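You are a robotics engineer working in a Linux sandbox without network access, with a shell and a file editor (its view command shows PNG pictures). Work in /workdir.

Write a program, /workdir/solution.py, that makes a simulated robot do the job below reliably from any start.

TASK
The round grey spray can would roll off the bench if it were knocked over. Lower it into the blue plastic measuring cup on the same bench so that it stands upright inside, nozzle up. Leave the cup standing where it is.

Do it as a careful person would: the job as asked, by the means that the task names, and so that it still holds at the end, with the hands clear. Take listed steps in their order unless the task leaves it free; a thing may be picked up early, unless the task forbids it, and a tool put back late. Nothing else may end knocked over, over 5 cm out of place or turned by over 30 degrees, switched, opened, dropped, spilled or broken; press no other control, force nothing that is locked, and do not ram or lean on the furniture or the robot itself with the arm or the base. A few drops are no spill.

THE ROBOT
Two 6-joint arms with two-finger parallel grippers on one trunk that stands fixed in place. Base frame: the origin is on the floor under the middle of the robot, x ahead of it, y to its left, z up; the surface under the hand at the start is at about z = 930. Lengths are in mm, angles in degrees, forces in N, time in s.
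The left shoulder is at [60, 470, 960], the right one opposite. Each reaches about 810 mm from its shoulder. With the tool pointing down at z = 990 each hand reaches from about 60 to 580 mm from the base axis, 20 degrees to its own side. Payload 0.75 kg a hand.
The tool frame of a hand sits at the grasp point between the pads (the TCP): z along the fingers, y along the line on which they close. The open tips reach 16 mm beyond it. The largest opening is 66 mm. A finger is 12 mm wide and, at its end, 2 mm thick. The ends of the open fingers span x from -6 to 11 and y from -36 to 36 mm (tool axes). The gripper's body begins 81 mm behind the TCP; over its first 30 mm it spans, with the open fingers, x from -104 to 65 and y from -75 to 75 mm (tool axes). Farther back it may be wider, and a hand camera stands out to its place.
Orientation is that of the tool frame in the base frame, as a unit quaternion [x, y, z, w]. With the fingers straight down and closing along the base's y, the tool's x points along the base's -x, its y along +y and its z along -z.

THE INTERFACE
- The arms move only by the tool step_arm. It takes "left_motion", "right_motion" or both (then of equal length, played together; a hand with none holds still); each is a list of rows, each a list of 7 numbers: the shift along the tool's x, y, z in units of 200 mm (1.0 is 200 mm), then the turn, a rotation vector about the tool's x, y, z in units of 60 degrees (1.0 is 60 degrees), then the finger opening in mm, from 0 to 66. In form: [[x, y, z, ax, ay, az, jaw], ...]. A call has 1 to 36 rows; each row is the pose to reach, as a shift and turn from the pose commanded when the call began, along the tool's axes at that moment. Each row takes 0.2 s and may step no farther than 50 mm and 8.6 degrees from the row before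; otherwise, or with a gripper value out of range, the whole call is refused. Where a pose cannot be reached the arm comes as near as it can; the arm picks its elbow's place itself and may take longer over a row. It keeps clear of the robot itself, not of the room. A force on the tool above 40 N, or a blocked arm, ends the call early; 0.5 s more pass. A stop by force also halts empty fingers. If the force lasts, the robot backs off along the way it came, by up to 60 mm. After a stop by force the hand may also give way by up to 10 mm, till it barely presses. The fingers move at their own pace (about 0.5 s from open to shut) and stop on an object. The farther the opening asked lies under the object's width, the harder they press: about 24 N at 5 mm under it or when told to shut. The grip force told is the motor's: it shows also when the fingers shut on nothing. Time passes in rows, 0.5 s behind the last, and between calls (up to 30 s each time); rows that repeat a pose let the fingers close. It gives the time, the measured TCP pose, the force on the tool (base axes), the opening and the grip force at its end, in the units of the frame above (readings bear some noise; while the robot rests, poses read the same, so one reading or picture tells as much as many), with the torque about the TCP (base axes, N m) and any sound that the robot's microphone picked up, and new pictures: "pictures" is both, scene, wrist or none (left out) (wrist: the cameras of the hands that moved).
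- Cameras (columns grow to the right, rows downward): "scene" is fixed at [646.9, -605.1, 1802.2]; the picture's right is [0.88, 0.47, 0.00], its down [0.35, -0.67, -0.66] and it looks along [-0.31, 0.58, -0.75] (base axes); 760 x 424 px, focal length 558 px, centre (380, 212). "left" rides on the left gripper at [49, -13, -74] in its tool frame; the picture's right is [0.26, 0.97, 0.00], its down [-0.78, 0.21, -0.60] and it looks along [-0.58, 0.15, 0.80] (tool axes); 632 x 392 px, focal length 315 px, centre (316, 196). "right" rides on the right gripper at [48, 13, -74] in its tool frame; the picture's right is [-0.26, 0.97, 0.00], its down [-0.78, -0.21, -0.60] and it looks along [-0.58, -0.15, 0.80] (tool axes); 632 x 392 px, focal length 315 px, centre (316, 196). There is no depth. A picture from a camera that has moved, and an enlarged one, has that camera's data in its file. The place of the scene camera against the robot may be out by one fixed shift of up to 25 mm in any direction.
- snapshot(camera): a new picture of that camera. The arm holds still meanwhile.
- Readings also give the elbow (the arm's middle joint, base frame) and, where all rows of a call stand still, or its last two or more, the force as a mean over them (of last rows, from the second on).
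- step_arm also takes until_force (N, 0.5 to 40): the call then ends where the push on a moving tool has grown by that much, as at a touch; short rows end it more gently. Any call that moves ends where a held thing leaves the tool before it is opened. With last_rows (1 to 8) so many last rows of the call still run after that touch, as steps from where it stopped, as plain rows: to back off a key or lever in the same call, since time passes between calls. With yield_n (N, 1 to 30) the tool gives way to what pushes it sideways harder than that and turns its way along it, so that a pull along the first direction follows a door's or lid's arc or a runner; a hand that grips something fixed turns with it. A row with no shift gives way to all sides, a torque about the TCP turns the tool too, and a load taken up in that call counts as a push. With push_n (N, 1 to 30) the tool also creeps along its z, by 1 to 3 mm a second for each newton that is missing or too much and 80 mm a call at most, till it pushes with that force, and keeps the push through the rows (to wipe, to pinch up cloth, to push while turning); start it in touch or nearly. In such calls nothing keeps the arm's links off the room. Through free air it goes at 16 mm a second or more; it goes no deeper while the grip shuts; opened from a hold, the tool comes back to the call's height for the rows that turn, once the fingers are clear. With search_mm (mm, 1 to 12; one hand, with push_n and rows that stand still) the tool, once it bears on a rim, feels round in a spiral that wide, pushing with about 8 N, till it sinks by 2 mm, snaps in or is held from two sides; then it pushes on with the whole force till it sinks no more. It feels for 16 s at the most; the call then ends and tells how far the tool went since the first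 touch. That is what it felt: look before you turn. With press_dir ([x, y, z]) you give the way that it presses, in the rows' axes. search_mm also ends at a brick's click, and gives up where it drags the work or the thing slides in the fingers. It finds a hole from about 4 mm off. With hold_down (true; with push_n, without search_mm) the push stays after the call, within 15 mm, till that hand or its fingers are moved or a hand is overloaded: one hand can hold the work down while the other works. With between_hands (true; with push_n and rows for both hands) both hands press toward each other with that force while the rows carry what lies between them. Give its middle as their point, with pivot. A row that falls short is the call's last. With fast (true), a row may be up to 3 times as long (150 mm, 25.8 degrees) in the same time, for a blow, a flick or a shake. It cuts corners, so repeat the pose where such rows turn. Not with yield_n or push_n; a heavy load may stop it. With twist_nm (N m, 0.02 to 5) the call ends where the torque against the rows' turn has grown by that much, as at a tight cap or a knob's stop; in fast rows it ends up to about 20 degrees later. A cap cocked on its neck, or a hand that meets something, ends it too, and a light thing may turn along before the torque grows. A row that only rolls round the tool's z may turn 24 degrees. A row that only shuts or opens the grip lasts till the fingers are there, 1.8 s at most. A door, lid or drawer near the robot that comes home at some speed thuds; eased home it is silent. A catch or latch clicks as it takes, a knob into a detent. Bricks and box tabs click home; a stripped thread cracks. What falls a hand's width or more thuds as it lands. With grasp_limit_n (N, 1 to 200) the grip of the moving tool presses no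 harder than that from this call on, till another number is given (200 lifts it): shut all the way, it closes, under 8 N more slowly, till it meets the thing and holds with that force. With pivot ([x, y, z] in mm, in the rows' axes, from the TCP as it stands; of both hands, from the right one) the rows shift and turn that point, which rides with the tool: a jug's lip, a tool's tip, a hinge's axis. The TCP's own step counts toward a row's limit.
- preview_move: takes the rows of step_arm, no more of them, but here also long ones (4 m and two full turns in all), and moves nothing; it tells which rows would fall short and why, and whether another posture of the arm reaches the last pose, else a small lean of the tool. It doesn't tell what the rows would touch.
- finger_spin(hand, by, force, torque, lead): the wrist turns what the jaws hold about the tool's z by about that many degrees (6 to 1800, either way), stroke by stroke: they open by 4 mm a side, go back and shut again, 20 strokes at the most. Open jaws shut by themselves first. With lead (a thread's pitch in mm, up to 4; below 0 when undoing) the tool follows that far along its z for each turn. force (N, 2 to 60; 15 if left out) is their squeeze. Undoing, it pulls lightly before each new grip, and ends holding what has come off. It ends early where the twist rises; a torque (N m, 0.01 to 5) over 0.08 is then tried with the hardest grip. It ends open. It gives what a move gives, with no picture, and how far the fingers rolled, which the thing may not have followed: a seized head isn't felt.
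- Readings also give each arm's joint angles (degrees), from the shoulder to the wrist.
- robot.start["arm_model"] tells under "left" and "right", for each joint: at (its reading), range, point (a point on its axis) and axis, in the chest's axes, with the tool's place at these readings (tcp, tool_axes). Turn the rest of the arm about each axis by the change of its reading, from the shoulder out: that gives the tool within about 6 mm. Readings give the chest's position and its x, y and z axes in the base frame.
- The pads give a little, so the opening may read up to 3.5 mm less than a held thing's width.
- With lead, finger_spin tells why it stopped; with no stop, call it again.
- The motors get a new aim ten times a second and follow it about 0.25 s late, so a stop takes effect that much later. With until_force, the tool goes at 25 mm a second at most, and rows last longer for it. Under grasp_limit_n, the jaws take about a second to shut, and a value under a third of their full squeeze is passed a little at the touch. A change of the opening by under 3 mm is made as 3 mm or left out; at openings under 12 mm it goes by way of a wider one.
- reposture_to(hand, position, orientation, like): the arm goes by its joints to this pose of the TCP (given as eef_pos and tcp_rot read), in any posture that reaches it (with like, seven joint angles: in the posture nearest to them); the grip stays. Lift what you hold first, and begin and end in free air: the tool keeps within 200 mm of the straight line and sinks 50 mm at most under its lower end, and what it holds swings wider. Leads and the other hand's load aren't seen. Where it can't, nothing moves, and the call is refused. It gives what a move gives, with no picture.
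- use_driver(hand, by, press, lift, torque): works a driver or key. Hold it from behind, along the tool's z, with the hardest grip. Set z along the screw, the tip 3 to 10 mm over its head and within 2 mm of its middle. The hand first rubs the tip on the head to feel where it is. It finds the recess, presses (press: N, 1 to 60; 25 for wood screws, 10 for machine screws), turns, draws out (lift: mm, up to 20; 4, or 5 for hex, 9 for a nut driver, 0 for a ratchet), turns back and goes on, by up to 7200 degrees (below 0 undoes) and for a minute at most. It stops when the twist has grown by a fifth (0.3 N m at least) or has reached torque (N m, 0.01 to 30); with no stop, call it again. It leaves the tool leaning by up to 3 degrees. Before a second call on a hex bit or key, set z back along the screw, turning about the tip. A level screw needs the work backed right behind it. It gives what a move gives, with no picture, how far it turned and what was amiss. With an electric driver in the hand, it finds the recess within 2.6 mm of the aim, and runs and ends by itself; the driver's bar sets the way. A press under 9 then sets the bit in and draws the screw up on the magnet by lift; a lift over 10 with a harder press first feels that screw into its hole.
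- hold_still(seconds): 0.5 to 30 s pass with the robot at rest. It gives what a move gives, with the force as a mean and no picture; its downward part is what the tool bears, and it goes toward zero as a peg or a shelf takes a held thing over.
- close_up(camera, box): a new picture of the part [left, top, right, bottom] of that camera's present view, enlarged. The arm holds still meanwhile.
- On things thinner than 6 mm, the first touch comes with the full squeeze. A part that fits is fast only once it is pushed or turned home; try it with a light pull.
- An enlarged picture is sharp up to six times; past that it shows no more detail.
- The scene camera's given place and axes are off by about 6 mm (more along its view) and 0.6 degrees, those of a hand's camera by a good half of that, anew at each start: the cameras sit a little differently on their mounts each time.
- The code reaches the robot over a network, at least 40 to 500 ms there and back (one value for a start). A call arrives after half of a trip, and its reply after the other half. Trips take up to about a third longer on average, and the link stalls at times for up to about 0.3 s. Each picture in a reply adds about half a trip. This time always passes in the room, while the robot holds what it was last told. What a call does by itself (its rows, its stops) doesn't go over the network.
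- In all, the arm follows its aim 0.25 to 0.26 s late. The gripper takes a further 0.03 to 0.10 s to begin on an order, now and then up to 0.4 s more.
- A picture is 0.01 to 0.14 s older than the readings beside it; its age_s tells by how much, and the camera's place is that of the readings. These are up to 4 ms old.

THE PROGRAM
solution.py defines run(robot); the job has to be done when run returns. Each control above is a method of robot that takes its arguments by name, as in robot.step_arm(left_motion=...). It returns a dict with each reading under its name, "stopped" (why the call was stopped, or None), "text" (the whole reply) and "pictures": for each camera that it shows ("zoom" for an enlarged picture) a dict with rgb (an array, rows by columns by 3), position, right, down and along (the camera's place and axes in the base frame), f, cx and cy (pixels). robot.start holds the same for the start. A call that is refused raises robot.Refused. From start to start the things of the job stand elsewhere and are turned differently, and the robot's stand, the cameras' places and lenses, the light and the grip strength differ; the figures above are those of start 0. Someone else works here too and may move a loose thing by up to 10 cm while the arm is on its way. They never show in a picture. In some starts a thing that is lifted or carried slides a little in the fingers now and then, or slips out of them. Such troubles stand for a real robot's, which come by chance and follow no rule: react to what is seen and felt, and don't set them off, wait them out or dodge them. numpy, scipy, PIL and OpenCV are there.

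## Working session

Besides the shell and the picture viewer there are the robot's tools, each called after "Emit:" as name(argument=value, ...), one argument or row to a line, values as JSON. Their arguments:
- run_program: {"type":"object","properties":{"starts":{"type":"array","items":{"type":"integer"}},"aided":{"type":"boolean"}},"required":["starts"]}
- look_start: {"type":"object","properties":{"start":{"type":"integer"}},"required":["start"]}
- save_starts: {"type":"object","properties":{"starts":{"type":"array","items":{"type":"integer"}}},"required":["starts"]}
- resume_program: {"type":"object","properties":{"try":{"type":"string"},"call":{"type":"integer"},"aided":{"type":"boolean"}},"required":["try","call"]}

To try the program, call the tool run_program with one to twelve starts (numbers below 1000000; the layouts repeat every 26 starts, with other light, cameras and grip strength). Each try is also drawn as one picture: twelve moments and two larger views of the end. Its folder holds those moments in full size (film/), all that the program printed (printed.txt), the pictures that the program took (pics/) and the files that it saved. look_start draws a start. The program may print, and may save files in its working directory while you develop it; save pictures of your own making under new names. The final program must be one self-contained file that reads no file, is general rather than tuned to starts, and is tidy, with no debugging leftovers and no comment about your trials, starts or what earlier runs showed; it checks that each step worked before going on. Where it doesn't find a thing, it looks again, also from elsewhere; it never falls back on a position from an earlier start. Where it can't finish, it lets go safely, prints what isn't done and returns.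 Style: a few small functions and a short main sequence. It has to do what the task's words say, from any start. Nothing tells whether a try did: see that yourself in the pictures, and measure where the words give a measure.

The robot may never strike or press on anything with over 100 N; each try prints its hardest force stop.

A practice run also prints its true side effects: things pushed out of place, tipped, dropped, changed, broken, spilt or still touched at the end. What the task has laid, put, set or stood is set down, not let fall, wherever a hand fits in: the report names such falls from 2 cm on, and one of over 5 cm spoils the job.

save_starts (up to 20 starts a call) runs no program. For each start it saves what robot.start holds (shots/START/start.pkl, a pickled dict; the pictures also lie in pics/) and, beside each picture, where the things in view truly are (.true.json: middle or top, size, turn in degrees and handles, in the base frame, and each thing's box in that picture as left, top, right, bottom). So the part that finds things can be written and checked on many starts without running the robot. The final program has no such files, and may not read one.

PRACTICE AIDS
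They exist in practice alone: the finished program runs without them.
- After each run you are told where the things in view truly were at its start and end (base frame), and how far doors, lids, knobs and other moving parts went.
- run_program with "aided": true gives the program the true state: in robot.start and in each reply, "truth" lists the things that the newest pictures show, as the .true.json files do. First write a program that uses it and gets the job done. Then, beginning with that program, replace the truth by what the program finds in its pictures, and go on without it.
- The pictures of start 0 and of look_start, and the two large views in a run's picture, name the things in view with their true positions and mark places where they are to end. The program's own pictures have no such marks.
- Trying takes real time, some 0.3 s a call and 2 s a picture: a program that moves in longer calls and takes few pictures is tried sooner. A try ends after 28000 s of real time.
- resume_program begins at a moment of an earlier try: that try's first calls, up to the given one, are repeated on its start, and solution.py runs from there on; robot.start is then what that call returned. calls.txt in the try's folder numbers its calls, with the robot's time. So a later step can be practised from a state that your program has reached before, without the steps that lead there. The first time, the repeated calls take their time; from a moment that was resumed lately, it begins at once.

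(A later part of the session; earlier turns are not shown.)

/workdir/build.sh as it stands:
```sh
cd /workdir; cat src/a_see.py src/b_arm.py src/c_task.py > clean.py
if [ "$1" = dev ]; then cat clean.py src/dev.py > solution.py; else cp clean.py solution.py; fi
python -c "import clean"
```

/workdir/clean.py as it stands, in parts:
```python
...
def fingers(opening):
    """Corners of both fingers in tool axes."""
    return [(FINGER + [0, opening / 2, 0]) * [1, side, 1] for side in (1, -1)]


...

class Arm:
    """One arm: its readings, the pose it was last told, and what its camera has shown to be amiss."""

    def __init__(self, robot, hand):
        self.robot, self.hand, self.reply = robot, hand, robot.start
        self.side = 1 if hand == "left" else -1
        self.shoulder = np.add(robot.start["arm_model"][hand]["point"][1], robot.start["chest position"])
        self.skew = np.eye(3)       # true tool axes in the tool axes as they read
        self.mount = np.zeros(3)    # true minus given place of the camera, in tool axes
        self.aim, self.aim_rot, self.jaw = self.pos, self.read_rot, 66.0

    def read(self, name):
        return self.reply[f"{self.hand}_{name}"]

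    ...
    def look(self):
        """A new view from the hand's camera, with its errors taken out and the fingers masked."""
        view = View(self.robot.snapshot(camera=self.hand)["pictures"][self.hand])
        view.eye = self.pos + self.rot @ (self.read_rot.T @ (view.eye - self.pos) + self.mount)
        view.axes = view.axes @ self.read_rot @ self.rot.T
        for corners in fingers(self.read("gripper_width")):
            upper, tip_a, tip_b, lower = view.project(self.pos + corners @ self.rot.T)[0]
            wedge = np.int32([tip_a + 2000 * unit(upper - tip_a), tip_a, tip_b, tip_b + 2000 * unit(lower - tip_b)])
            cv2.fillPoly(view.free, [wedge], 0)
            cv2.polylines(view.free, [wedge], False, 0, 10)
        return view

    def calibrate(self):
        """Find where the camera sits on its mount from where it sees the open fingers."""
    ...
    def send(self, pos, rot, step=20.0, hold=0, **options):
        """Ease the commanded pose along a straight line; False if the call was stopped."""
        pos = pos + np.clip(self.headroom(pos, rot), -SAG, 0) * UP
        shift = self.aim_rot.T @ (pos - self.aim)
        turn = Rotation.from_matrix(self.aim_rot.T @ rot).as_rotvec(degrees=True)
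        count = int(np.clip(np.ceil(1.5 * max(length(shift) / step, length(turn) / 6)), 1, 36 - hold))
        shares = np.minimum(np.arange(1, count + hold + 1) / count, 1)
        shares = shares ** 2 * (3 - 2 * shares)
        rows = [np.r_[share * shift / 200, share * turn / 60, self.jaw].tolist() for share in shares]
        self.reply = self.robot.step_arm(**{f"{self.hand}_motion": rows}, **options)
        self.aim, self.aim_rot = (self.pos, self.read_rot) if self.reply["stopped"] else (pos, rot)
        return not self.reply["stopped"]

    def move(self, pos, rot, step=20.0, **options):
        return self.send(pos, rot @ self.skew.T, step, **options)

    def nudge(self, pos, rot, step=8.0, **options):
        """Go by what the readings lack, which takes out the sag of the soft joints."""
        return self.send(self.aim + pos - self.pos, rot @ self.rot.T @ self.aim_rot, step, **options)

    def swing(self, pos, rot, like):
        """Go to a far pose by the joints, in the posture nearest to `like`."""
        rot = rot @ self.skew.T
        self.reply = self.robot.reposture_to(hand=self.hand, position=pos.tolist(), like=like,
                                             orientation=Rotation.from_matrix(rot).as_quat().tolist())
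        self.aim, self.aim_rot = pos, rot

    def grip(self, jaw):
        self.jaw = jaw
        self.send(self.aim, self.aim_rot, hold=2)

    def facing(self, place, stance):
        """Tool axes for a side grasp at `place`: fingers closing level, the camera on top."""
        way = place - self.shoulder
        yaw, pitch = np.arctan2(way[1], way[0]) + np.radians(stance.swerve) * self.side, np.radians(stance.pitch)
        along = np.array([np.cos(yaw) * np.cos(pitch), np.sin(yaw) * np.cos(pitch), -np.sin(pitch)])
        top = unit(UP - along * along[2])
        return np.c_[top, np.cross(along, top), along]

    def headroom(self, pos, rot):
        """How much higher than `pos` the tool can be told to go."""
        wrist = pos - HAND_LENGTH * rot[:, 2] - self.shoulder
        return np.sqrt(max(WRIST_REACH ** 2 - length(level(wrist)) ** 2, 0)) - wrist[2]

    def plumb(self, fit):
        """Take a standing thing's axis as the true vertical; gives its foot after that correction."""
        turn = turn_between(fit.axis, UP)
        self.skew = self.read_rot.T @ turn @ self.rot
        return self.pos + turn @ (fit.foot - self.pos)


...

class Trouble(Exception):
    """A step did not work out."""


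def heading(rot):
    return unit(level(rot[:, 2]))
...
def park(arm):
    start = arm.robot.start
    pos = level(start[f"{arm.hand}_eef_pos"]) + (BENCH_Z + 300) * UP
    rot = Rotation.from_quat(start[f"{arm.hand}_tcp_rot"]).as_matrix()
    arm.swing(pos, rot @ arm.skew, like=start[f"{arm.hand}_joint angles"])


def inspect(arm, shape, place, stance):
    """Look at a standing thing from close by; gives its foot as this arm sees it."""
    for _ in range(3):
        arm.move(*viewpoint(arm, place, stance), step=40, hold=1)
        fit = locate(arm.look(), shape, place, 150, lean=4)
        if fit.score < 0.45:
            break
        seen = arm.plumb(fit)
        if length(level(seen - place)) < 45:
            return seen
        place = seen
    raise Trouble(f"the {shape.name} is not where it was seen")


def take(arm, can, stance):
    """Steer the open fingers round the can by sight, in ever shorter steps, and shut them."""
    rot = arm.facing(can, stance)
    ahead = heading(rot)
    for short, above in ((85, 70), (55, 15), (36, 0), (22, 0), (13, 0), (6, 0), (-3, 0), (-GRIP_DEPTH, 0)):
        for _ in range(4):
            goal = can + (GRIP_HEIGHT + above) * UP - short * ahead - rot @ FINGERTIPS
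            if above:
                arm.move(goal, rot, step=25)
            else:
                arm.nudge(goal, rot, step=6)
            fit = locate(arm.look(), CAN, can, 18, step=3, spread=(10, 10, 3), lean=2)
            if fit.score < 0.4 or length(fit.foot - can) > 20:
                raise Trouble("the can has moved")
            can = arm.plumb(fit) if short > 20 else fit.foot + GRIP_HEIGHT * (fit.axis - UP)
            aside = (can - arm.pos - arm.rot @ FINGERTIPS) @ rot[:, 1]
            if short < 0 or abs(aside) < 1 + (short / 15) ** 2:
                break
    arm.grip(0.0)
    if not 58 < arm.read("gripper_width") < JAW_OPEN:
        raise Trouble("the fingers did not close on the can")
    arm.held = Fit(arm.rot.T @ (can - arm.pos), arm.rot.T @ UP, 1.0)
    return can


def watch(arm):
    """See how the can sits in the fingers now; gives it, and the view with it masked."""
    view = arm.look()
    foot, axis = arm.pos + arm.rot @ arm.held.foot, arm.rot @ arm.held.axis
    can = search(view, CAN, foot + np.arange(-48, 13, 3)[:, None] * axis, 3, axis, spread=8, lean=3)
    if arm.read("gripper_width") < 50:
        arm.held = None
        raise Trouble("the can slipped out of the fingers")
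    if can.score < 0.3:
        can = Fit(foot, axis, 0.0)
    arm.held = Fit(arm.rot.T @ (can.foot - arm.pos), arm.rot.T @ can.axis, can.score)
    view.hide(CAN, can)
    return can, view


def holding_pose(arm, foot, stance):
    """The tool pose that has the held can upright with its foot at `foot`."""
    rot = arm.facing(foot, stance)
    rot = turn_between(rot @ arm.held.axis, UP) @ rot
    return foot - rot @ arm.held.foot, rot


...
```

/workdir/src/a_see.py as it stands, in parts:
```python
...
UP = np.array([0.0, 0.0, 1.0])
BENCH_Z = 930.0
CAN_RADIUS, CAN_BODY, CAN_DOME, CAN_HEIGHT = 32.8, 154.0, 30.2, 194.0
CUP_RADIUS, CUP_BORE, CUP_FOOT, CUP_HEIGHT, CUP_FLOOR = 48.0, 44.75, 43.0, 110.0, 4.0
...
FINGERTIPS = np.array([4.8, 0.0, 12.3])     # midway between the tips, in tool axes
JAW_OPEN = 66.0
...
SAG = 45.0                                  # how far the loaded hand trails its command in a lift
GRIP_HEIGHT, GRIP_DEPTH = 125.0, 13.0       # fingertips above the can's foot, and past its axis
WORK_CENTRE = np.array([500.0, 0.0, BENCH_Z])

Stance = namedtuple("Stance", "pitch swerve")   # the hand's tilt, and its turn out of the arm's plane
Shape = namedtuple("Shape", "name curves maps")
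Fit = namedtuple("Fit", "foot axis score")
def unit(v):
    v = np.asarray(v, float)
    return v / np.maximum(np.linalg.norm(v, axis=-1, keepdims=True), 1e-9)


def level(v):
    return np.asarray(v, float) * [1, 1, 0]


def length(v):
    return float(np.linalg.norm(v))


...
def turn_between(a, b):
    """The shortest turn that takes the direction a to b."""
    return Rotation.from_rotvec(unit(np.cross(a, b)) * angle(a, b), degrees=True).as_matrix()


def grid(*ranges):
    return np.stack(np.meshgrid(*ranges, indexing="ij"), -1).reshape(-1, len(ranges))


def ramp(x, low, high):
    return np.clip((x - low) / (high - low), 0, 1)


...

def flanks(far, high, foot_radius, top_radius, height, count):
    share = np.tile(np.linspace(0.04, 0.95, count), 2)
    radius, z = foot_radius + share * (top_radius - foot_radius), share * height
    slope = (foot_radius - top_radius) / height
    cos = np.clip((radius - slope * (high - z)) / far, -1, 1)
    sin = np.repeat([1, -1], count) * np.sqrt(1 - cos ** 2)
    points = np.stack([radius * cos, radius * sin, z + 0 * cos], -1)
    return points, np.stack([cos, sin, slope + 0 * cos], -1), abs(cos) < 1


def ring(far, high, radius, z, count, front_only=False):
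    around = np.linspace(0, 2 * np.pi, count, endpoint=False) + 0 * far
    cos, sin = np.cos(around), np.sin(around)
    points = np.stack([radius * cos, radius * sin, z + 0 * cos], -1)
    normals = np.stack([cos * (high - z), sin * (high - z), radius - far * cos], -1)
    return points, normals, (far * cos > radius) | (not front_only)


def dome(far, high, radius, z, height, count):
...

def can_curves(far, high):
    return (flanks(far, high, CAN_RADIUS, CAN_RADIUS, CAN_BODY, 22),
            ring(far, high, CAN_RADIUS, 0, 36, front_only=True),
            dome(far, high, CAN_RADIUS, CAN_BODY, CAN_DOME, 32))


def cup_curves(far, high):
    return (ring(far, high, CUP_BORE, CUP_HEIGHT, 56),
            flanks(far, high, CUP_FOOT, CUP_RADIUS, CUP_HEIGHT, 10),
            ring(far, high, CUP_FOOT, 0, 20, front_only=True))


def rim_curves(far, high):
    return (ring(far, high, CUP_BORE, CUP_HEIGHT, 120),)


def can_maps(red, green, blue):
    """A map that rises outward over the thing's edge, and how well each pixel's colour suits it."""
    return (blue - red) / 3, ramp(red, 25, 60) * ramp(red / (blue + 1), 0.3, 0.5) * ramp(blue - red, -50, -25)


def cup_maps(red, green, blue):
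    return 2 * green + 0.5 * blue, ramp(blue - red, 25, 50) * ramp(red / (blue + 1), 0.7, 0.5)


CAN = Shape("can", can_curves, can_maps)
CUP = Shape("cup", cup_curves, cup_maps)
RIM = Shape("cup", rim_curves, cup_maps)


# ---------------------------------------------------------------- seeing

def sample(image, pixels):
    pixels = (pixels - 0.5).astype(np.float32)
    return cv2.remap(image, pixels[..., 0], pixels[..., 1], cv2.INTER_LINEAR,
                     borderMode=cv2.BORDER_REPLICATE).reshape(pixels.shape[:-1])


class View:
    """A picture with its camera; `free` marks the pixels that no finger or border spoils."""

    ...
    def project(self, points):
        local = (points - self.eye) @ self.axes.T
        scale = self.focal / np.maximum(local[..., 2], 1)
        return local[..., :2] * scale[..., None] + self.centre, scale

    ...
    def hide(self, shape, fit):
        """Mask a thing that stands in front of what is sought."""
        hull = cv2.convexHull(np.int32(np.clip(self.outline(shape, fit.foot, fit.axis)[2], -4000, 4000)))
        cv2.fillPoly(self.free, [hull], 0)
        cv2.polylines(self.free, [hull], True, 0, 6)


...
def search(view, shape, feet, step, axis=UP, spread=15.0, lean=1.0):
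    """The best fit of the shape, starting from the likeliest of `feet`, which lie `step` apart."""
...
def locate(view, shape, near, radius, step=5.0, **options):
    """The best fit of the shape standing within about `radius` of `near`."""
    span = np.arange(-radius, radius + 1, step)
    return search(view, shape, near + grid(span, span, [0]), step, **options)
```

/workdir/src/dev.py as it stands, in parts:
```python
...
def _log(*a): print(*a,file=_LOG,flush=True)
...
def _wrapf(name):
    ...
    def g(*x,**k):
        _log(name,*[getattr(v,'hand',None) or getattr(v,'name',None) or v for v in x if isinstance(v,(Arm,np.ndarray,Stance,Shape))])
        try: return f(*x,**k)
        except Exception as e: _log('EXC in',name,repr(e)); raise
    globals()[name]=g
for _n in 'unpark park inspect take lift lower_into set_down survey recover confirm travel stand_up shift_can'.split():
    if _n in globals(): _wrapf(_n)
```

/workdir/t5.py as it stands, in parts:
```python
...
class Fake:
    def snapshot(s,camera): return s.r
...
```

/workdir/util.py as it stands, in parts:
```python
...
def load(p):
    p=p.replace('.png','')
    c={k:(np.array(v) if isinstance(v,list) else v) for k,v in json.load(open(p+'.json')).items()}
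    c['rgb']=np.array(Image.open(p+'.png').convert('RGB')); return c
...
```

```bash
cd /workdir; python - <<'E'
s=open('src/a_see.py').read()
i=s.index('def can_curves'); j=s.index('# ---------------------------------------------------------------- seeing')
s=s[:i]+'''def can_curves(far, high):
    return (flanks(far, high, (CAN_RADIUS, 5), (CAN_RADIUS, CAN_BODY - 5), 22),
            ring(far, high, CAN_RADIUS, 0, 36, front_only=True),
            dome(far, high, CAN_RADIUS, CAN_BODY, CAN_DOME, 32))


def held_can_curves(far, high):
    return (flanks(far, high, (CAN_RADIUS, 5), (CAN_RADIUS, CAN_BODY - 5), 16),
            ring(far, high, CAN_RADIUS, 0, 48, front_only=True),
            dome(far, high, CAN_RADIUS, CAN_BODY, CAN_DOME, 80))


def can_top_curves(far, high):
    return (flanks(far, high, (CAN_RADIUS, CUP_HEIGHT), (CAN_RADIUS, CAN_BODY - 5), 10),
            dome(far, high, CAN_RADIUS, CAN_BODY, CAN_DOME, 80))


def cup_curves(far, high):
    return (ring(far, high, CUP_BORE, CUP_HEIGHT, 56),
            flanks(far, high, (CUP_FOOT, 4), (CUP_RADIUS, CUP_HEIGHT - 4), 10),
            ring(far, high, CUP_FOOT, 0, 20, front_only=True))


def rim_curves(far, high):
    return (ring(far, high, CUP_BORE, CUP_HEIGHT, 120),)


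# Each pair of maps: one that rises outward over the thing's edge, and how well a pixel's colour suits it.

def can_maps(red, green, blue):
    return (blue - red) / 3, ramp(red, 25, 60) * ramp(red / (blue + 1), 0.3, 0.5) * ramp(blue - red, -50, -25)


def shaded_can_maps(red, green, blue):
    return 100 * (blue - red) / (blue + red + 30), ramp(red, 15, 40) * ramp(red / (blue + 1), 0.25, 0.45)


def cup_maps(red, green, blue):
    return 100 * np.log(green + blue / 4 + 20), ramp(blue - red, 10, 30) * ramp(red / (blue + 1), 0.7, 0.5)


CAN = Shape("can", can_curves, can_maps)
HELD_CAN = Shape("can", held_can_curves, shaded_can_maps)
CAN_TOP = Shape("can", can_top_curves, can_maps)
CUP = Shape("cup", cup_curves, cup_maps)
RIM = Shape("cup", rim_curves, cup_maps)


'''+s[j:]
i=s.index('def flanks'); j=s.index('    cos = np.clip((radius - slope')
s=s[:i]+'''def flanks(far, high, bottom, top, count):
    radius, z = np.tile(np.linspace(bottom, top, count).T, 2)
    slope = (bottom[0] - top[0]) / (top[1] - bottom[1])
'''+s[j:]
s=s.replace('''Shape = namedtuple''','''Plan = namedtuple("Plan", "cost arm stance spot")   # spot: where the other arm is to take over, or None
Shape = namedtuple''')
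open('src/a_see.py','w').write(s)

s=open('src/b_arm.py').read()
s=s.replace('''self.pos, self.read_rot, 66.0
''','''self.pos, self.read_rot, JAW_OPEN
        self.stance = None          # None while parked
        self.held = None            # the can in tool axes, while it is held
''').replace('''    def facing(self, place, stance):
''','''    def facing(self, place, stance=None):
''').replace('''        way = place - self.shoulder
''','''        way, stance = place - self.shoulder, stance or self.stance
''')
s=s.replace('''        """Ease the commanded pose along a straight line; False if the call was stopped."""''','''        """Ease the commanded pose along a straight line."""''')
s=s.replace('''        self.aim, self.aim_rot = (self.pos, self.read_rot) if self.reply["stopped"] else (pos, rot)
        return not self.reply["stopped"]
''','''        self.aim, self.aim_rot = pos, rot
        if self.reply["stopped"]:
            self.aim, self.aim_rot = self.pos, self.read_rot
            raise Trouble(f"the {self.hand} arm was stopped: {self.reply['stopped']}")
''').replace('return self.send(','self.send(')
s=s.replace('''class Arm:''','''class Trouble(Exception):
    """A step did not work out."""


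class Arm:''')
open('src/b_arm.py','w').write(s)
E
cat > src/c_task.py <<'E'


# ---------------------------------------------------------------- planning

def heading(rot):
    return unit(level(rot[:, 2]))


def distance_to_line(point, start, end):
    way = level(end - start)
    return length(level(point - start) - way * np.clip((point - start) @ way / (way @ way + 1e-6), 0, 1))


def shortfall(margin, wanted):
    """A cost that grows as a margin shrinks below what is wanted; endless where none is left."""
    return np.inf if margin < 0 else max(wanted - margin, 0)


def reach_cost(arm, stance, place, lift):
    """The cost of holding the can's foot `lift` above `place`."""
    return shortfall(arm.headroom(place + (GRIP_HEIGHT + lift) * UP, arm.facing(place, stance)) - SAG, 25)


def grasp_cost(arm, stance, can, cup):
    """The cost of taking or leaving the can at its place, with the gripper clear of the cup."""
    room = distance_to_line(cup, can, can - 220 * heading(arm.facing(can, stance))) - CUP_RADIUS - 40
    return reach_cost(arm, stance, can, 15) + 3 * shortfall(room, min(40, length(level(cup - can)) - CUP_RADIUS - 45))


def stances():
    for pitch in (23, 20, 17, 14, 11):
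        for swerve in (16, -16, 30, -30, 45, -45):
            yield Stance(pitch, swerve), (23 - pitch) ** 2 + abs(swerve - 3) - 13


def cheapest(plans):
    return min(plans, key=lambda plan: plan.cost, default=Plan(np.inf, None, None, None))


def direct_plan(arm, can, cup):
    return cheapest(Plan(cost + grasp_cost(arm, stance, can, cup) + reach_cost(arm, stance, cup, CUP_HEIGHT + 15),
                         arm, stance, None) for stance, cost in stances())


def clutter(view, can, spot):
    """The share of the way from `can` to `spot`, and round it, that doesn't look like bare bench."""
    patch = grid(np.linspace(-60, 60, 7), np.linspace(-60, 60, 7), [0])
    pixels = view.project(np.linspace(can, spot, 3)[1:, None] + patch)[0]
    red, _, blue = (sample(colour, pixels) for colour in view.colours)
    return float(np.mean((blue - red < 40) * sample(view.free, pixels)))


def relay_plan(arm, other, can, cup, view):
    """Where no arm reaches both things, one of them stands the can where the other can take it."""
    first = cheapest(Plan(cost + grasp_cost(arm, stance, can, cup), arm, stance, None) for stance, cost in stances())
    plans = []
    for spot in can + grid(np.arange(-300, 301, 30), np.arange(-300, 301, 30), [0]) if first.cost < np.inf else ():
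        cost = (RELAY_COST + first.cost + 0.1 * length(spot - can) + grasp_cost(arm, first.stance, spot, cup)
                + 2 * shortfall(distance_to_line(cup, can, spot) - CUP_RADIUS - CAN_RADIUS - 15, 25))
        if cost < np.inf and length(spot - can) > 40:
            cost += 1000 * shortfall(0.2 - clutter(view, can, spot), 0.2)
            plans.append(first._replace(cost=cost + 1.5 * direct_plan(other, spot, cup).cost, spot=spot))
    return cheapest(plans)


def make_plan(movers, arms, can, cup, view):
    plan = cheapest(direct_plan(arm, can, cup) for arm in movers)
    if plan.cost > RELAY_COST:
        plan = cheapest([plan] + [relay_plan(arm, other, can, cup, view)
                                  for arm in movers for other in arms if other is not arm])
    if plan.cost == np.inf:
        raise Trouble("the can or the cup is out of reach")
    return plan


# ---------------------------------------------------------------- looking

def scene_view(robot):
    return View(robot.snapshot(camera="scene")["pictures"]["scene"])


def hover(arm, place, stance):
    """Go, clear above everything, to where the hand's camera sees `place` between the fingers."""
    rot = arm.facing(place, stance)
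    pos = level(place) + HOVER_Z * UP - 115 * heading(rot)
    while arm.headroom(pos, rot) < 15:
        pos = pos - 5 * unit(level(pos - arm.shoulder))
    if arm.aim[2] < HOVER_Z - 20:
        arm.send(level(arm.aim) + HOVER_Z * UP, arm.aim_rot, step=40)
    roll = float(np.sign(stance.swerve))
    if arm.stance is None or np.sign(arm.stance.swerve) != roll:
        arm.swing(pos, rot, like=[60, 0, 0, 90, -50 * roll, 45, -120 * roll])
    arm.stance = stance
    arm.move(pos, rot, step=40, hold=1)


def park(arm):
    if arm.stance is not None:
        start = arm.robot.start
        rot = Rotation.from_quat(start[f"{arm.hand}_tcp_rot"]).as_matrix()
        arm.swing(level(start[f"{arm.hand}_eef_pos"]) + HOVER_Z * UP, rot @ arm.skew, start[f"{arm.hand}_joint angles"])
        arm.stance = None


def seated(view, cup):
    """Whether the view shows the can upright on the floor of the cup, whose fit is given."""
    floor = cup.foot + CUP_FLOOR * cup.axis
    can = locate(view, CAN_TOP, floor, 12, step=3, axis=cup.axis, spread=(6, 6, 2), lean=1)
    return can.score > 0.45 and length(can.foot - floor) < 16


def overviews(robot, arms):
    """Views of the bench, each with how far it may be tilted: the fixed camera's, then the hands'."""
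    yield scene_view(robot), 0.5
    for arm in arms:
        for offset in ([0, 0, 0], [-150, -60 * arm.side, 0], [100, 200 * arm.side, 0]):
            hover(arm, WORK_CENTRE + offset - 120 * unit(level(WORK_CENTRE + offset - arm.shoulder)), Stance(23, 16))
            yield arm.look(), 4
        yield scene_view(robot), 0.5
        park(arm)


def survey(robot, arms):
    """Rough places of the can and the cup; None once the can stands in the cup."""
    found = {}
    for view, lean in overviews(robot, arms):
        for shape, least in ((CUP, 0.33), (CAN, 0.48)):
            fit = locate(view, shape, WORK_CENTRE, 380, spread=(20, 20, 3), lean=lean)
            if fit.score > least:
                found.setdefault(shape, level(fit.foot) + BENCH_Z * UP)
                if shape is CUP and seated(view, fit):
                    return None
        if len(found) == 2 and length(found[CAN] - found[CUP]) > CUP_RADIUS:
            return found[CAN], found[CUP]
    raise Trouble("the can and the cup are not both to be seen standing on the bench")


def inspect(arm, shape, place, stance):
    """Look at a standing thing from close by; gives its foot as this arm sees it."""
    for _ in range(3):
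        hover(arm, place, stance)
        arm.calibrate()
        fit = locate(arm.look(), shape, place, 150, lean=4)
        if fit.score < 0.4:
            break
        seen = arm.plumb(fit)
        if length(level(seen - place)) < 45:
            return seen
        place = seen
    raise Trouble(f"the {shape.name} is not where it was seen")


def watch(arm):
    """See how the can sits in the fingers now; gives it, and the view with it masked."""
    if arm.read("gripper_width") < 50:
        raise Trouble("the can has slipped out of the fingers")
    view = arm.look()
    can = Fit(arm.pos + arm.rot @ arm.held.foot, arm.rot @ arm.held.axis, 0.0)
    seen = search(view, HELD_CAN, can.foot + np.arange(-48, 13, 2)[:, None] * can.axis, 3, can.axis, spread=8, lean=3)
    if seen.score > 0.35:
        can = seen
        arm.held = Fit(arm.rot.T @ (can.foot - arm.pos), arm.rot.T @ can.axis, can.score)
    view.hide(HELD_CAN, can)
    return can, view


# ---------------------------------------------------------------- handling the can

def take(arm, can):
    """Steer the open fingers round the can by sight, in ever shorter steps, and shut them."""
    rot = arm.facing(can)
    for short, above in ((75, 70), (52, 15), (36, 0), (22, 0), (13, 0), (6, 0), (-3, 0), (-GRIP_DEPTH, 0)):
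        for _ in range(4):
            goal = can + (GRIP_HEIGHT + above) * UP - short * heading(rot) - rot @ FINGERTIPS
            if above:
                arm.move(goal, rot, step=25)
            else:
                arm.nudge(goal, rot, step=6)
            fit = locate(arm.look(), CAN, can, 18, step=3, spread=(10, 10, 3), lean=2)
            if fit.score < 0.35 or length(fit.foot - can) > 20:
                raise Trouble("the can has moved")
            can = arm.plumb(fit) if short > 20 else fit.foot + GRIP_HEIGHT * (fit.axis - UP)
            aside = (can - arm.pos - arm.rot @ FINGERTIPS) @ rot[:, 1]
            if short < 0 or abs(aside) < 1 + (short / 15) ** 2:
                break
    arm.grip(0.0)
    if not 58 < arm.read("gripper_width") <= JAW_OPEN:
        raise Trouble("the fingers did not close on the can")
    arm.held = Fit(arm.rot.T @ (can - arm.pos), arm.rot.T @ UP, 1.0)
    return can


def holding_pose(arm, foot):
    """The tool pose that has the held can upright with its foot at `foot`."""
    rot = arm.facing(foot)
    rot = turn_between(rot @ arm.held.axis, UP) @ rot
    return foot - rot @ arm.held.foot, rot


def carry(arm, foot, step=15.0):
    arm.nudge(*holding_pose(arm, foot), step=step)
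    return watch(arm)


def lift(arm, can, height):
    """Raise the can by `height`, drawing it in where the arm would not reach so high."""
    arm.move(*holding_pose(arm, can + (SAG + 15) * UP), step=15)
    watch(arm)
    foot = can + height * UP
    for _ in range(30):
        pos, rot = holding_pose(arm, foot)
        if arm.headroom(pos, rot) < SAG:
            foot = foot - 5 * heading(rot)
    return carry(arm, foot, step=20)[0]


def travel(arm, can, goal, lowest):
    """Carry the can's foot to `goal` in stages, raising it first whenever it hangs below `lowest`."""
    for _ in range(12):
        way = level(goal - can.foot)
        stride = 0 if can.foot[2] < lowest else length(way) / np.ceil(length(way) / 110 + 1e-6)
        can, view = carry(arm, level(can.foot) + stride * unit(way) + goal[2] * UP, step=20)
        if stride > length(way) - 1:
            return can, view
    raise Trouble("the can could not be carried high enough")


def refind_cup(arm, view, cup):
    """Look for a cup that is no longer under the can, past the can and through the fixed camera."""
    fits = (locate(view, CUP, cup, 140, spread=(15, 15, 2)),
            locate(scene_view(arm.robot), CUP, cup, 160, spread=(20, 20, 3), lean=0.5))
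    best = max(fits, key=lambda fit: fit.score)
    if best.score < 0.35:
        raise Trouble("the cup is not where it was seen")
    return level(best.foot) + cup[2] * UP


def see_rim(view, cup, radius):
    rim = locate(view, RIM, cup, radius, step=2, spread=(10, 10, 2), lean=0.3)
    return level(rim.foot) + cup[2] * UP if rim.score > 0.5 else None


def bring_over(arm, can, cup):
    """Carry the can to above the cup, following the cup if it has been moved; gives the cup's foot."""
    for _ in range(3):
        if arm.headroom(*holding_pose(arm, cup + CUP_HEIGHT * UP)) < SAG:
            break
        can, view = travel(arm, can, cup + CARRY_HEIGHT * UP, cup[2] + CUP_HEIGHT + 12)
        seen = see_rim(view, cup, 50)
        if seen is not None:
            return seen
        cup = refind_cup(arm, view, cup)
    raise Trouble("the can could not be brought over the cup")


def lower_into(arm, cup):
    """Bring the can's foot down through the rim, centring it by sight at each step."""
    for above, tolerance in ((28, 8), (16, 5), (7, 3.5), (-15, 9)):
        for _ in range(5):
            can, view = carry(arm, cup + (CUP_HEIGHT + above) * UP, step=10)
            seen = see_rim(view, cup, 24)
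            if seen is None and above > 0:
                raise Trouble("the cup's rim is out of sight")
            cup = cup if seen is None else seen
            if length(level(can.foot - cup)) < tolerance:
                break
        if length(level(can.foot - cup)) > tolerance + 4:
            raise Trouble("the can could not be centred over the cup")
    return cup


def set_down(arm, foot):
    """Lower the can till it bears its own weight, so that the hand no longer sags, and let go."""
    pos, rot = holding_pose(arm, foot)
    for above in np.arange(20, arm.pos[2] - pos[2] - 10, 25)[::-1]:
        arm.nudge(pos + above * UP, rot, step=10)
        if arm.pos[2] - arm.aim[2] > 3:
            raise Trouble("the can met something on its way down")
    for press in range(2, 30, 5):
        arm.move(pos - press * UP, rot, step=6)
        if arm.pos[2] - arm.aim[2] > 0:
            arm.grip(JAW_OPEN)
            arm.held = None
            return
    raise Trouble("the can found nothing to stand on")


def rise(arm):
    """Open the fingers and take them up and off whatever stands between them."""
    if arm.jaw < JAW_OPEN:
        arm.grip(JAW_OPEN)
    arm.held = None
    if arm.stance is not None and arm.pos[2] < HOVER_Z - 40:
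        place = level(arm.pos) + BENCH_Z * UP
        arm.send(arm.aim + min(100, HOVER_Z - arm.aim[2]) * UP, arm.aim_rot, step=12)
        hover(arm, place, arm.stance)


def put_back(arm, home):
    """Stand the can where it was taken from."""
    can = watch(arm)[0]
    if length(level(can.foot - home)) > 15:
        can = carry(arm, level(can.foot) + (home[2] + CARRY_HEIGHT) * UP)[0]
        travel(arm, can, home + CARRY_HEIGHT * UP, home[2])
    set_down(arm, home)


def transfer(robot, arms, can, cup):
    """Move the can once, into the cup or to the other arm; True if it is then seen in the cup."""
    view = scene_view(robot)
    view.hide(CAN, Fit(can, UP, 1.0))
    _, arm, stance, _ = make_plan(arms, arms, can, cup, view)
    park(arms[1 - arms.index(arm)])
    cup = inspect(arm, CUP, cup, stance)
    can = inspect(arm, CAN, can, stance)
    plan = make_plan([arm], arms, can, cup, view)
    if plan.stance != stance:
        can = inspect(arm, CAN, can, plan.stance)
    home = take(arm, can)
    try:
        if plan.spot is not None:
            spot = level(plan.spot) + home[2] * UP
            travel(arm, lift(arm, home, 25), spot + 25 * UP, home[2] + 8)
            set_down(arm, spot)
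            return False
        cup = bring_over(arm, lift(arm, home, CARRY_HEIGHT), level(cup) + home[2] * UP)
        cup = lower_into(arm, cup)
        set_down(arm, cup + CUP_FLOOR * UP)
    except Trouble:
        if arm.read("gripper_width") > 50:
            put_back(arm, home)
        raise
    rise(arm)
    view = arm.look()
    fit = locate(view, CUP, cup, 30, lean=2)
    return fit.score > 0.3 and seated(view, fit)


def run(robot):
    arms = [Arm(robot, "left"), Arm(robot, "right")]
    for _ in range(ATTEMPTS):
        done = False
        try:
            places = survey(robot, arms)
            done = places is None or transfer(robot, arms, *places)
        except (Trouble, robot.Refused) as trouble:
            print(trouble)
        for arm in arms:
            rise(arm)
            park(arm)
        if done:
            print("Done: the can stands upright in the cup.")
            return
    print("Not done: the can does not stand in the cup.")
E
python - <<'E'
s=open('/workdir/src/a_see.py').read()
s=s.replace('''WORK_CENTRE =''','''CARRY_HEIGHT = CUP_HEIGHT + 40              # of the can's foot above the bench
HOVER_Z = BENCH_Z + 295
RELAY_COST = 60.0
ATTEMPTS = 7
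WORK_CENTRE =''')
open('/workdir/src/a_see.py','w').write(s)
s=open('/workdir/src/c_task.py').read()
s=s.replace("    if arm.aim[2] < HOVER_Z - 20:\n","    if arm.stance is None and arm.aim[2] < HOVER_Z - 20:\n")
open('/workdir/src/c_task.py','w').write(s)
s=open('/workdir/src/dev.py').read()
s=s.replace("'unpark park","'bring_over refind_cup put_back hover").replace("try: return f(*x,**k)\n        except","try:\n            r=f(*x,**k)\n            if isinstance(r,Plan): _log('PLAN',round(r.cost),r.arm.hand,r.stance,r.spot)\n            return r\n        except").replace(" survey "," survey make_plan ")
open('/workdir/src/dev.py','w').write(s)
E
sh build.sh dev; cat > t8.py <<'E'
from clean import *; from util import *; import pickle,time
np.set_printoptions(precision=0,suppress=True)
class F: pass
for i in range(26):
    rb=F(); rb.start=pickle.load(open(f'shots/{i}/start.pkl','rb')); T=json.load(open(f'shots/{i}/pics/000_scene.true.json'))['things']
    can,cup=(np.r_[t['centre'][:2],930] for t in T[:2]); v=View(rb.start['pictures']['scene']); v.hide(CAN,locate(v,CAN,can,40))
    arms=[Arm(rb,'left'),Arm(rb,'right')]; t0=time.time(); p=make_plan(arms,arms,can,cup,v)
    print(i,can[:2],cup[:2],round(p.cost),p.arm.hand,tuple(p.stance),p.spot,round(time.time()-t0,1))
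E
python t8.py
```

```text
0 [ 422. -142.] [578. 121.] 0 left (23, 16) None 0.0
1 [421. -41.] [444. 130.] 0 left (23, 16) None 0.0
2 [584. -78.] [586. 103.] 64 right (23, 16) [554. -48. 930.] 2.2
3 [403. -84.] [358. 130.] 0 left (23, 16) None 0.0
4 [405.  51.] [489. 216.] 0 left (23, 16) None 0.0
5 [594. -49.] [500.  72.] 72 right (23, 16) [474. -79. 930.] 1.9
6 [582.   3.] [591. 167.] 0 left (23, 16) None 0.0
7 [520. -64.] [555.  96.] 0 left (23, 16) None 0.0
8 [456.  61.] [587. 186.] 0 left (23, 16) None 0.0
9 [ 371. -123.] [404.  27.] 0 right (23, 16) None 0.0
10 [448. -33.] [366.  97.] 0 right (23, 16) None 0.0
11 [476. -45.] [411. 197.] 0 left (23, 16) None 0.0
12 [420.  11.] [415. 211.] 0 left (23, 16) None 0.0
13 [451. -46.] [347. 118.] 8 right (23, 16) None 0.0
14 [ 436. -135.] [361.  30.] 0 right (23, 16) None 0.0
15 [ 346. -100.] [304.  32.] 0 right (23, 16) None 0.0
16 [ 342. -120.] [ 527. -109.] 0 right (23, 16) None 0.0
17 [ 375. -119.] [425.  48.] 0 left (23, 16) None 0.0
18 [ 528. -203.] [485.  54.] 31 right (20, 16) None 0.0
19 [465. -27.] [468.  91.] 19 left (23, 30) None 0.0
20 [387.  20.] [576. 180.] 0 left (23, 16) None 0.0
21 [500. -18.] [533. 219.] 0 left (23, 16) None 0.0
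22 [ 376. -110.] [483.  96.] 0 left (23, 16) None 0.0
23 [418.   8.] [586. 198.] 0 left (23, 16) None 0.0
24 [375.   8.] [509. 150.] 0 left (23, 16) None 0.0
25 [464. -44.] [487. 151.] 0 left (23, 16) None 0.0
```

```bash
cd /workdir; python - <<'E'
s=open('/workdir/src/c_task.py').read()
s=s.replace('''            plans.append(first._replace(cost=cost + 1.5 * direct_plan(other, spot, cup).cost, spot=spot))
''','''            cost += reach_cost(other, Stance(23, 16), spot, 0) + 0.5 * max(length(spot - other.shoulder) - 670, 0)
            plans.append(first._replace(cost=cost + direct_plan(other, spot, cup).cost, spot=spot))
''')
open('/workdir/src/c_task.py','w').write(s)
E
sh build.sh dev
```

```text
(no output)
```

Emit:
run_program(
  starts=[0,1,2,3,4,5,6,7,10,13,18,19],
  aided=true,
)

```text
start 0: the program ran to its end; ended at 406 s after 283 calls; force stops 14, the hardest at 40 N; side effects: none; picture: runs/008_start0/film.png
truly, at the start (base frame, mm): brake cleaner can middle [422.0, -142.0, 1027.0], turned 53.0 degrees; mixing cup middle [578.0, 121.0, 985.0], turned 115.0 degrees; spare hub bearing middle [550.0, -382.0, 980.0], slid to 0.0 (shut 0.0, open 16.0); wheel hub middle [550.0, -382.0, 956.0], turned -70.0 degrees
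truly, at the end (base frame, mm): brake cleaner can middle [442.0, -133.0, 1027.0], turned 59.0 degrees; mixing cup middle [578.0, 121.0, 985.0], turned 115.0 degrees; spare hub bearing middle [550.0, -382.0, 980.0], slid to 0.0 (shut 0.0, open 16.0); wheel hub middle [550.0, -382.0, 956.0], turned -70.0 degrees
truly, parts that move: spare hub bearing slides from 0 (shut) to 16 (open) mm: 0 at the start, 0 to 0 on the way, 0 at the end
the left arm was stopped: stopped in row 2 (left hand): the force on the tool passed its limit at 40 N (the readings are from after the stop); the commanded pose is now the measured one
the left arm was stopped: stopped in row 3 (left hand): the force on the tool passed its limit at 40 N (the readings are from after the stop); the commanded pose is now the measured one
the left arm was stopped: stopped in row 6 (left hand): the force on the tool passed its limit at 40 N (the readings are from after the stop); the commanded pose is now the measured one
the left arm was stopped: stopped in row 4 (left hand): the force on the tool passed its limit at 40 N (the readings are from after the stop); the commanded pose is now the measured one
the left arm was stopped: stopped in row 5 (left hand): the force on the tool passed its limit at 40 N (the readings are from after the stop); the commanded pose is now the measured one
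the left arm was stopped: stopped in row 2 (left hand): the force on the tool passed its limit at 40 N (the readings are from after the stop); the commanded pose is now the measured one
the left arm was stopped: stopped in row 2 (left hand): the force on the tool passed its limit at 40 N (the readings are from after the stop); the commanded pose is now the measured one
Not done: the can does not stand in the cup.

start 1: the program ran to its end; ended at 104 s after 85 calls; force stops 0; side effects: none; picture: runs/008_start1/film.png
truly, at the start (base frame, mm): brake cleaner can middle [421.0, -41.0, 1027.0], turned 15.0 degrees; mixing cup middle [444.0, 130.0, 985.0], turned 14.0 degrees; spare hub bearing middle [600.0, -430.0, 980.0], slid to 0.0 (shut 0.0, open 16.0); wheel hub middle [600.0, -430.0, 956.0], turned -70.0 degrees
truly, at the end (base frame, mm): brake cleaner can middle [442.0, 125.0, 1031.0], turned 28.0 degrees; mixing cup middle [444.0, 130.0, 985.0], turned 14.0 degrees; spare hub bearing middle [600.0, -430.0, 980.0], slid to 0.0 (shut 0.0, open 16.0); wheel hub middle [600.0, -430.0, 956.0], turned -70.0 degrees
truly, parts that move: spare hub bearing slides from 0 (shut) to 16 (open) mm: 0 at the start, 0 to 0 on the way, 0 at the end
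the left arm was stopped: stopped in row 7 (left hand): the held thing left the tool; the commanded pose is now the measured one
Done: the can stands upright in the cup.

start 2: the program ran to its end; ended at 40 s after 22 calls; force stops 0; side effects: none; picture: runs/008_start2/film.png
truly, at the start (base frame, mm): brake cleaner can middle [584.0, -78.0, 1027.0], turned -85.0 degrees; mixing cup middle [586.0, 103.0, 985.0], turned -12.0 degrees
truly, at the end (base frame, mm): brake cleaner can middle [584.0, -78.0, 1027.0], turned -85.0 degrees; mixing cup middle [586.0, 103.0, 985.0], turned -12.0 degrees
it found no way there; nothing moved
it found no way there; nothing moved
it found no way there; nothing moved
it found no way there; nothing moved
it found no way there; nothing moved
it found no way there; nothing moved
it found no way there; nothing moved
Not done: the can does not stand in the cup.

start 3: the program ran to its end; ended at 74 s after 56 calls; force stops 0; side effects: none; picture: runs/008_start3/film.png
truly, at the start (base frame, mm): brake cleaner can middle [403.0, -84.0, 1027.0], turned -137.0 degrees; mixing cup middle [358.0, 130.0, 985.0], turned -166.0 degrees; spare hub bearing middle [550.0, -344.0, 980.0], slid to 0.0 (shut 0.0, open 16.0); wheel hub middle [550.0, -344.0, 956.0], turned -70.0 degrees
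truly, at the end (base frame, mm): brake cleaner can middle [358.0, 131.0, 1031.0], turned -134.0 degrees; mixing cup middle [358.0, 130.0, 985.0], turned -166.0 degrees; spare hub bearing middle [550.0, -344.0, 980.0], slid to 0.0 (shut 0.0, open 16.0); wheel hub middle [550.0, -344.0, 956.0], turned -70.0 degrees
truly, parts that move: spare hub bearing slides from 0 (shut) to 16 (open) mm: 0 at the start, 0 to 0 on the way, 0 at the end
Done: the can stands upright in the cup.

start 4: the program ran to its end; ended at 191 s after 149 calls; force stops 0; side effects: spare jug was pushed out of place; picture: runs/008_start4/film.png
truly, at the start (base frame, mm): brake cleaner can middle [405.0, 51.0, 1027.0], turned 14.0 degrees; mixing cup middle [489.0, 216.0, 985.0], turned 159.0 degrees
truly, at the end (base frame, mm): brake cleaner can middle [402.0, 50.0, 1027.0], turned 7.0 degrees; mixing cup middle [444.0, 129.0, 985.0], turned 149.0 degrees
truly, parts that move: spare hub bearing slides from 0 (shut) to 16 (open) mm: 0 at the start, 0 to 0 on the way, 0 at the end
the left arm was stopped: stopped in row 6 (left hand): the held thing left the tool; the commanded pose is now the measured one
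the can met something on its way down
the can or the cup is out of reach
the can or the cup is out of reach
the can or the cup is out of reach
the can or the cup is out of reach
the can or the cup is out of reach
Not done: the can does not stand in the cup.

start 5: the program ran to its end; ended at 285 s after 200 calls; force stops 1, the hardest at 40 N; side effects: b6 can on the floor; picture: runs/008_start5/film.png
truly, at the start (base frame, mm): brake cleaner can middle [594.0, -49.0, 1027.0], turned 165.0 degrees; mixing cup middle [500.0, 72.0, 985.0], turned 48.0 degrees; spare hub bearing middle [700.0, -441.0, 980.0], slid to 0.0 (shut 0.0, open 16.0)
truly, at the end (base frame, mm): brake cleaner can middle [478.0, 127.0, 33.0], turned -154.0 degrees; mixing cup middle [501.0, 38.0, 985.0], turned 37.0 degrees
truly, parts that move: spare hub bearing slides from 0 (shut) to 16 (open) mm: 0 at the start, 0 to 0 on the way, 0 at the end
the left arm was stopped: stopped in row 5 (left hand): the force on the tool passed its limit at 40 N (the readings are from after the stop); the commanded pose is now the measured one
the can is not where it was seen
the can is not where it was seen
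the can has moved
the can is not where it was seen
the can is not where it was seen
Not done: the can does not stand in the cup.

start 6: the program ran to its end; ended at 179 s after 122 calls; force stops 2, the hardest at 40 N; side effects: b6 can was dropped, not set down; picture: runs/008_start6/film.png
truly, at the start (base frame, mm): brake cleaner can middle [582.0, 3.0, 1027.0], turned 82.0 degrees; mixing cup middle [591.0, 167.0, 985.0], turned 139.0 degrees
truly, at the end (base frame, mm): brake cleaner can middle [426.0, 71.0, 963.0], turned 68.0 degrees; mixing cup middle [591.0, 167.0, 985.0], turned 139.0 degrees
truly, parts that move: spare hub bearing slides from 0 (shut) to 16 (open) mm: 0 at the start, 0 to 0 on the way, 0 at the end
the can has moved
the left arm was stopped: stopped in row 14 (left hand): the force on the tool passed its limit at 40 N (the readings are from after the stop); the commanded pose is now the measured one
the can is not where it was seen
the can is not where it was seen
the can is not where it was seen
the can is not where it was seen
the can is not where it was seen
Not done: the can does not stand in the cup.

start 7: the program ran to its end; ended at 347 s after 272 calls; force stops 12, the hardest at 43 N; side effects: none; picture: runs/008_start7/film.png
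truly, at the start (base frame, mm): brake cleaner can middle [520.0, -64.0, 1027.0], turned -63.0 degrees; mixing cup middle [555.0, 96.0, 985.0], turned 51.0 degrees; spare hub bearing middle [586.0, -300.0, 980.0], slid to 0.0 (shut 0.0, open 16.0); wheel hub middle [586.0, -300.0, 956.0], turned -70.0 degrees
truly, at the end (base frame, mm): brake cleaner can middle [480.0, -80.0, 1027.0], turned -61.0 degrees; mixing cup middle [555.0, 96.0, 985.0], turned 51.0 degrees; spare hub bearing middle [586.0, -300.0, 980.0], slid to 0.0 (shut 0.0, open 16.0); wheel hub middle [586.0, -300.0, 956.0], turned -70.0 degrees
truly, parts that move: spare hub bearing slides from 0 (shut) to 16 (open) mm: 0 at the start, 0 to 0 on the way, 0 at the end
the left arm was stopped: stopped in row 4 (left hand): the force on the tool passed its limit at 43 N (the readings are from after the stop); the commanded pose is now the measured one
the left arm was stopped: stopped in row 5 (left hand): the force on the tool passed its limit at 40 N (the readings are from after the stop); the commanded pose is now the measured one
the can met something on its way down
the left arm was stopped: stopped in row 5 (left hand): the force on the tool passed its limit at 40 N (the readings are from after the stop); the commanded pose is now the measured one
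the left arm was stopped: stopped in row 5 (left hand): the force on the tool passed its limit at 40 N (the readings are from after the stop); the commanded pose is now the measured one
the left arm was stopped: stopped in row 2 (left hand): the force on the tool passed its limit at 40 N (the readings are from after the stop); the commanded pose is now the measured one
the left arm was stopped: stopped in row 12 (left hand): the force on the tool passed its limit at 40 N (the readings are from after the stop); the commanded pose is now the measured one
Not done: the can does not stand in the cup.

start 10: the program ran to its end; ended at 162 s after 123 calls; force stops 0; side effects: none; picture: runs/008_start10/film.png
truly, at the start (base frame, mm): brake cleaner can middle [448.0, -33.0, 1027.0], turned 70.0 degrees; mixing cup middle [366.0, 97.0, 985.0], turned 157.0 degrees; spare hub bearing middle [484.0, -350.0, 980.0], slid to 0.0 (shut 0.0, open 16.0); wheel hub middle [484.0, -350.0, 956.0], turned -70.0 degrees
truly, at the end (base frame, mm): brake cleaner can middle [371.0, 94.0, 1031.0], turned 93.0 degrees; mixing cup middle [366.0, 97.0, 985.0], turned 157.0 degrees; spare hub bearing middle [484.0, -350.0, 980.0], slid to 0.0 (shut 0.0, open 16.0); wheel hub middle [484.0, -350.0, 956.0], turned -70.0 degrees
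truly, parts that move: spare hub bearing slides from 0 (shut) to 16 (open) mm: 0 at the start, 0 to 0 on the way, 0 at the end
the can could not be brought over the cup
the can has moved
Done: the can stands upright in the cup.

start 13: the program ran to its end; ended at 78 s after 54 calls; force stops 0; side effects: none; picture: runs/008_start13/film.png
truly, at the start (base frame, mm): brake cleaner can middle [451.0, -46.0, 1027.0], turned -90.0 degrees; mixing cup middle [347.0, 118.0, 985.0], turned 140.0 degrees; spare hub bearing middle [550.0, -390.0, 980.0], slid to 0.0 (shut 0.0, open 16.0); wheel hub middle [550.0, -390.0, 956.0], turned -70.0 degrees
truly, at the end (base frame, mm): brake cleaner can middle [344.0, 114.0, 1031.0], turned -76.0 degrees; mixing cup middle [347.0, 118.0, 985.0], turned 140.0 degrees; spare hub bearing middle [550.0, -390.0, 980.0], slid to 0.0 (shut 0.0, open 16.0); wheel hub middle [550.0, -390.0, 956.0], turned -70.0 degrees
truly, parts that move: spare hub bearing slides from 0 (shut) to 16 (open) mm: 0 at the start, 0 to 0 on the way, 0 at the end
Done: the can stands upright in the cup.

start 18: the program ran to its end; ended at 193 s after 160 calls; force stops 0; side effects: spare jug was pushed out of place; picture: runs/008_start18/film.png
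truly, at the start (base frame, mm): brake cleaner can middle [528.0, -203.0, 1027.0], turned -63.0 degrees; mixing cup middle [485.0, 54.0, 985.0], turned -129.0 degrees; spare hub bearing middle [607.0, -500.0, 980.0], slid to 0.0 (shut 0.0, open 16.0); wheel hub middle [607.0, -500.0, 956.0], turned -70.0 degrees
truly, at the end (base frame, mm): brake cleaner can middle [500.0, -23.0, 1031.0], turned -46.0 degrees; mixing cup middle [506.0, -24.0, 985.0], turned -128.0 degrees; spare hub bearing middle [607.0, -500.0, 980.0], slid to 0.0 (shut 0.0, open 16.0); wheel hub middle [607.0, -500.0, 956.0], turned -70.0 degrees
truly, parts that move: spare hub bearing slides from 0 (shut) to 16 (open) mm: 0 at the start, 0 to 0 on the way, 0 at the end
the right arm was stopped: stopped in row 6 (right hand): the held thing left the tool; the commanded pose is now the measured one
the can met something on its way down
Done: the can stands upright in the cup.

start 19: the program ran to its end; ended at 62 s after 52 calls; force stops 0; side effects: none; picture: runs/008_start19/film.png
truly, at the start (base frame, mm): brake cleaner can middle [465.0, -27.0, 1027.0], turned -138.0 degrees; mixing cup middle [468.0, 91.0, 985.0], turned 98.0 degrees; spare hub bearing middle [550.0, -267.0, 980.0], slid to 0.0 (shut 0.0, open 16.0); wheel hub middle [550.0, -267.0, 956.0], turned -70.0 degrees
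truly, at the end (base frame, mm): brake cleaner can middle [467.0, 89.0, 1031.0], turned -127.0 degrees; mixing cup middle [468.0, 91.0, 985.0], turned 98.0 degrees; spare hub bearing middle [550.0, -267.0, 980.0], slid to 0.0 (shut 0.0, open 16.0); wheel hub middle [550.0, -267.0, 956.0], turned -70.0 degrees
truly, parts that move: spare hub bearing slides from 0 (shut) to 16 (open) mm: 0 at the start, 0 to 0 on the way, 0 at the end
Done: the can stands upright in the cup.
```

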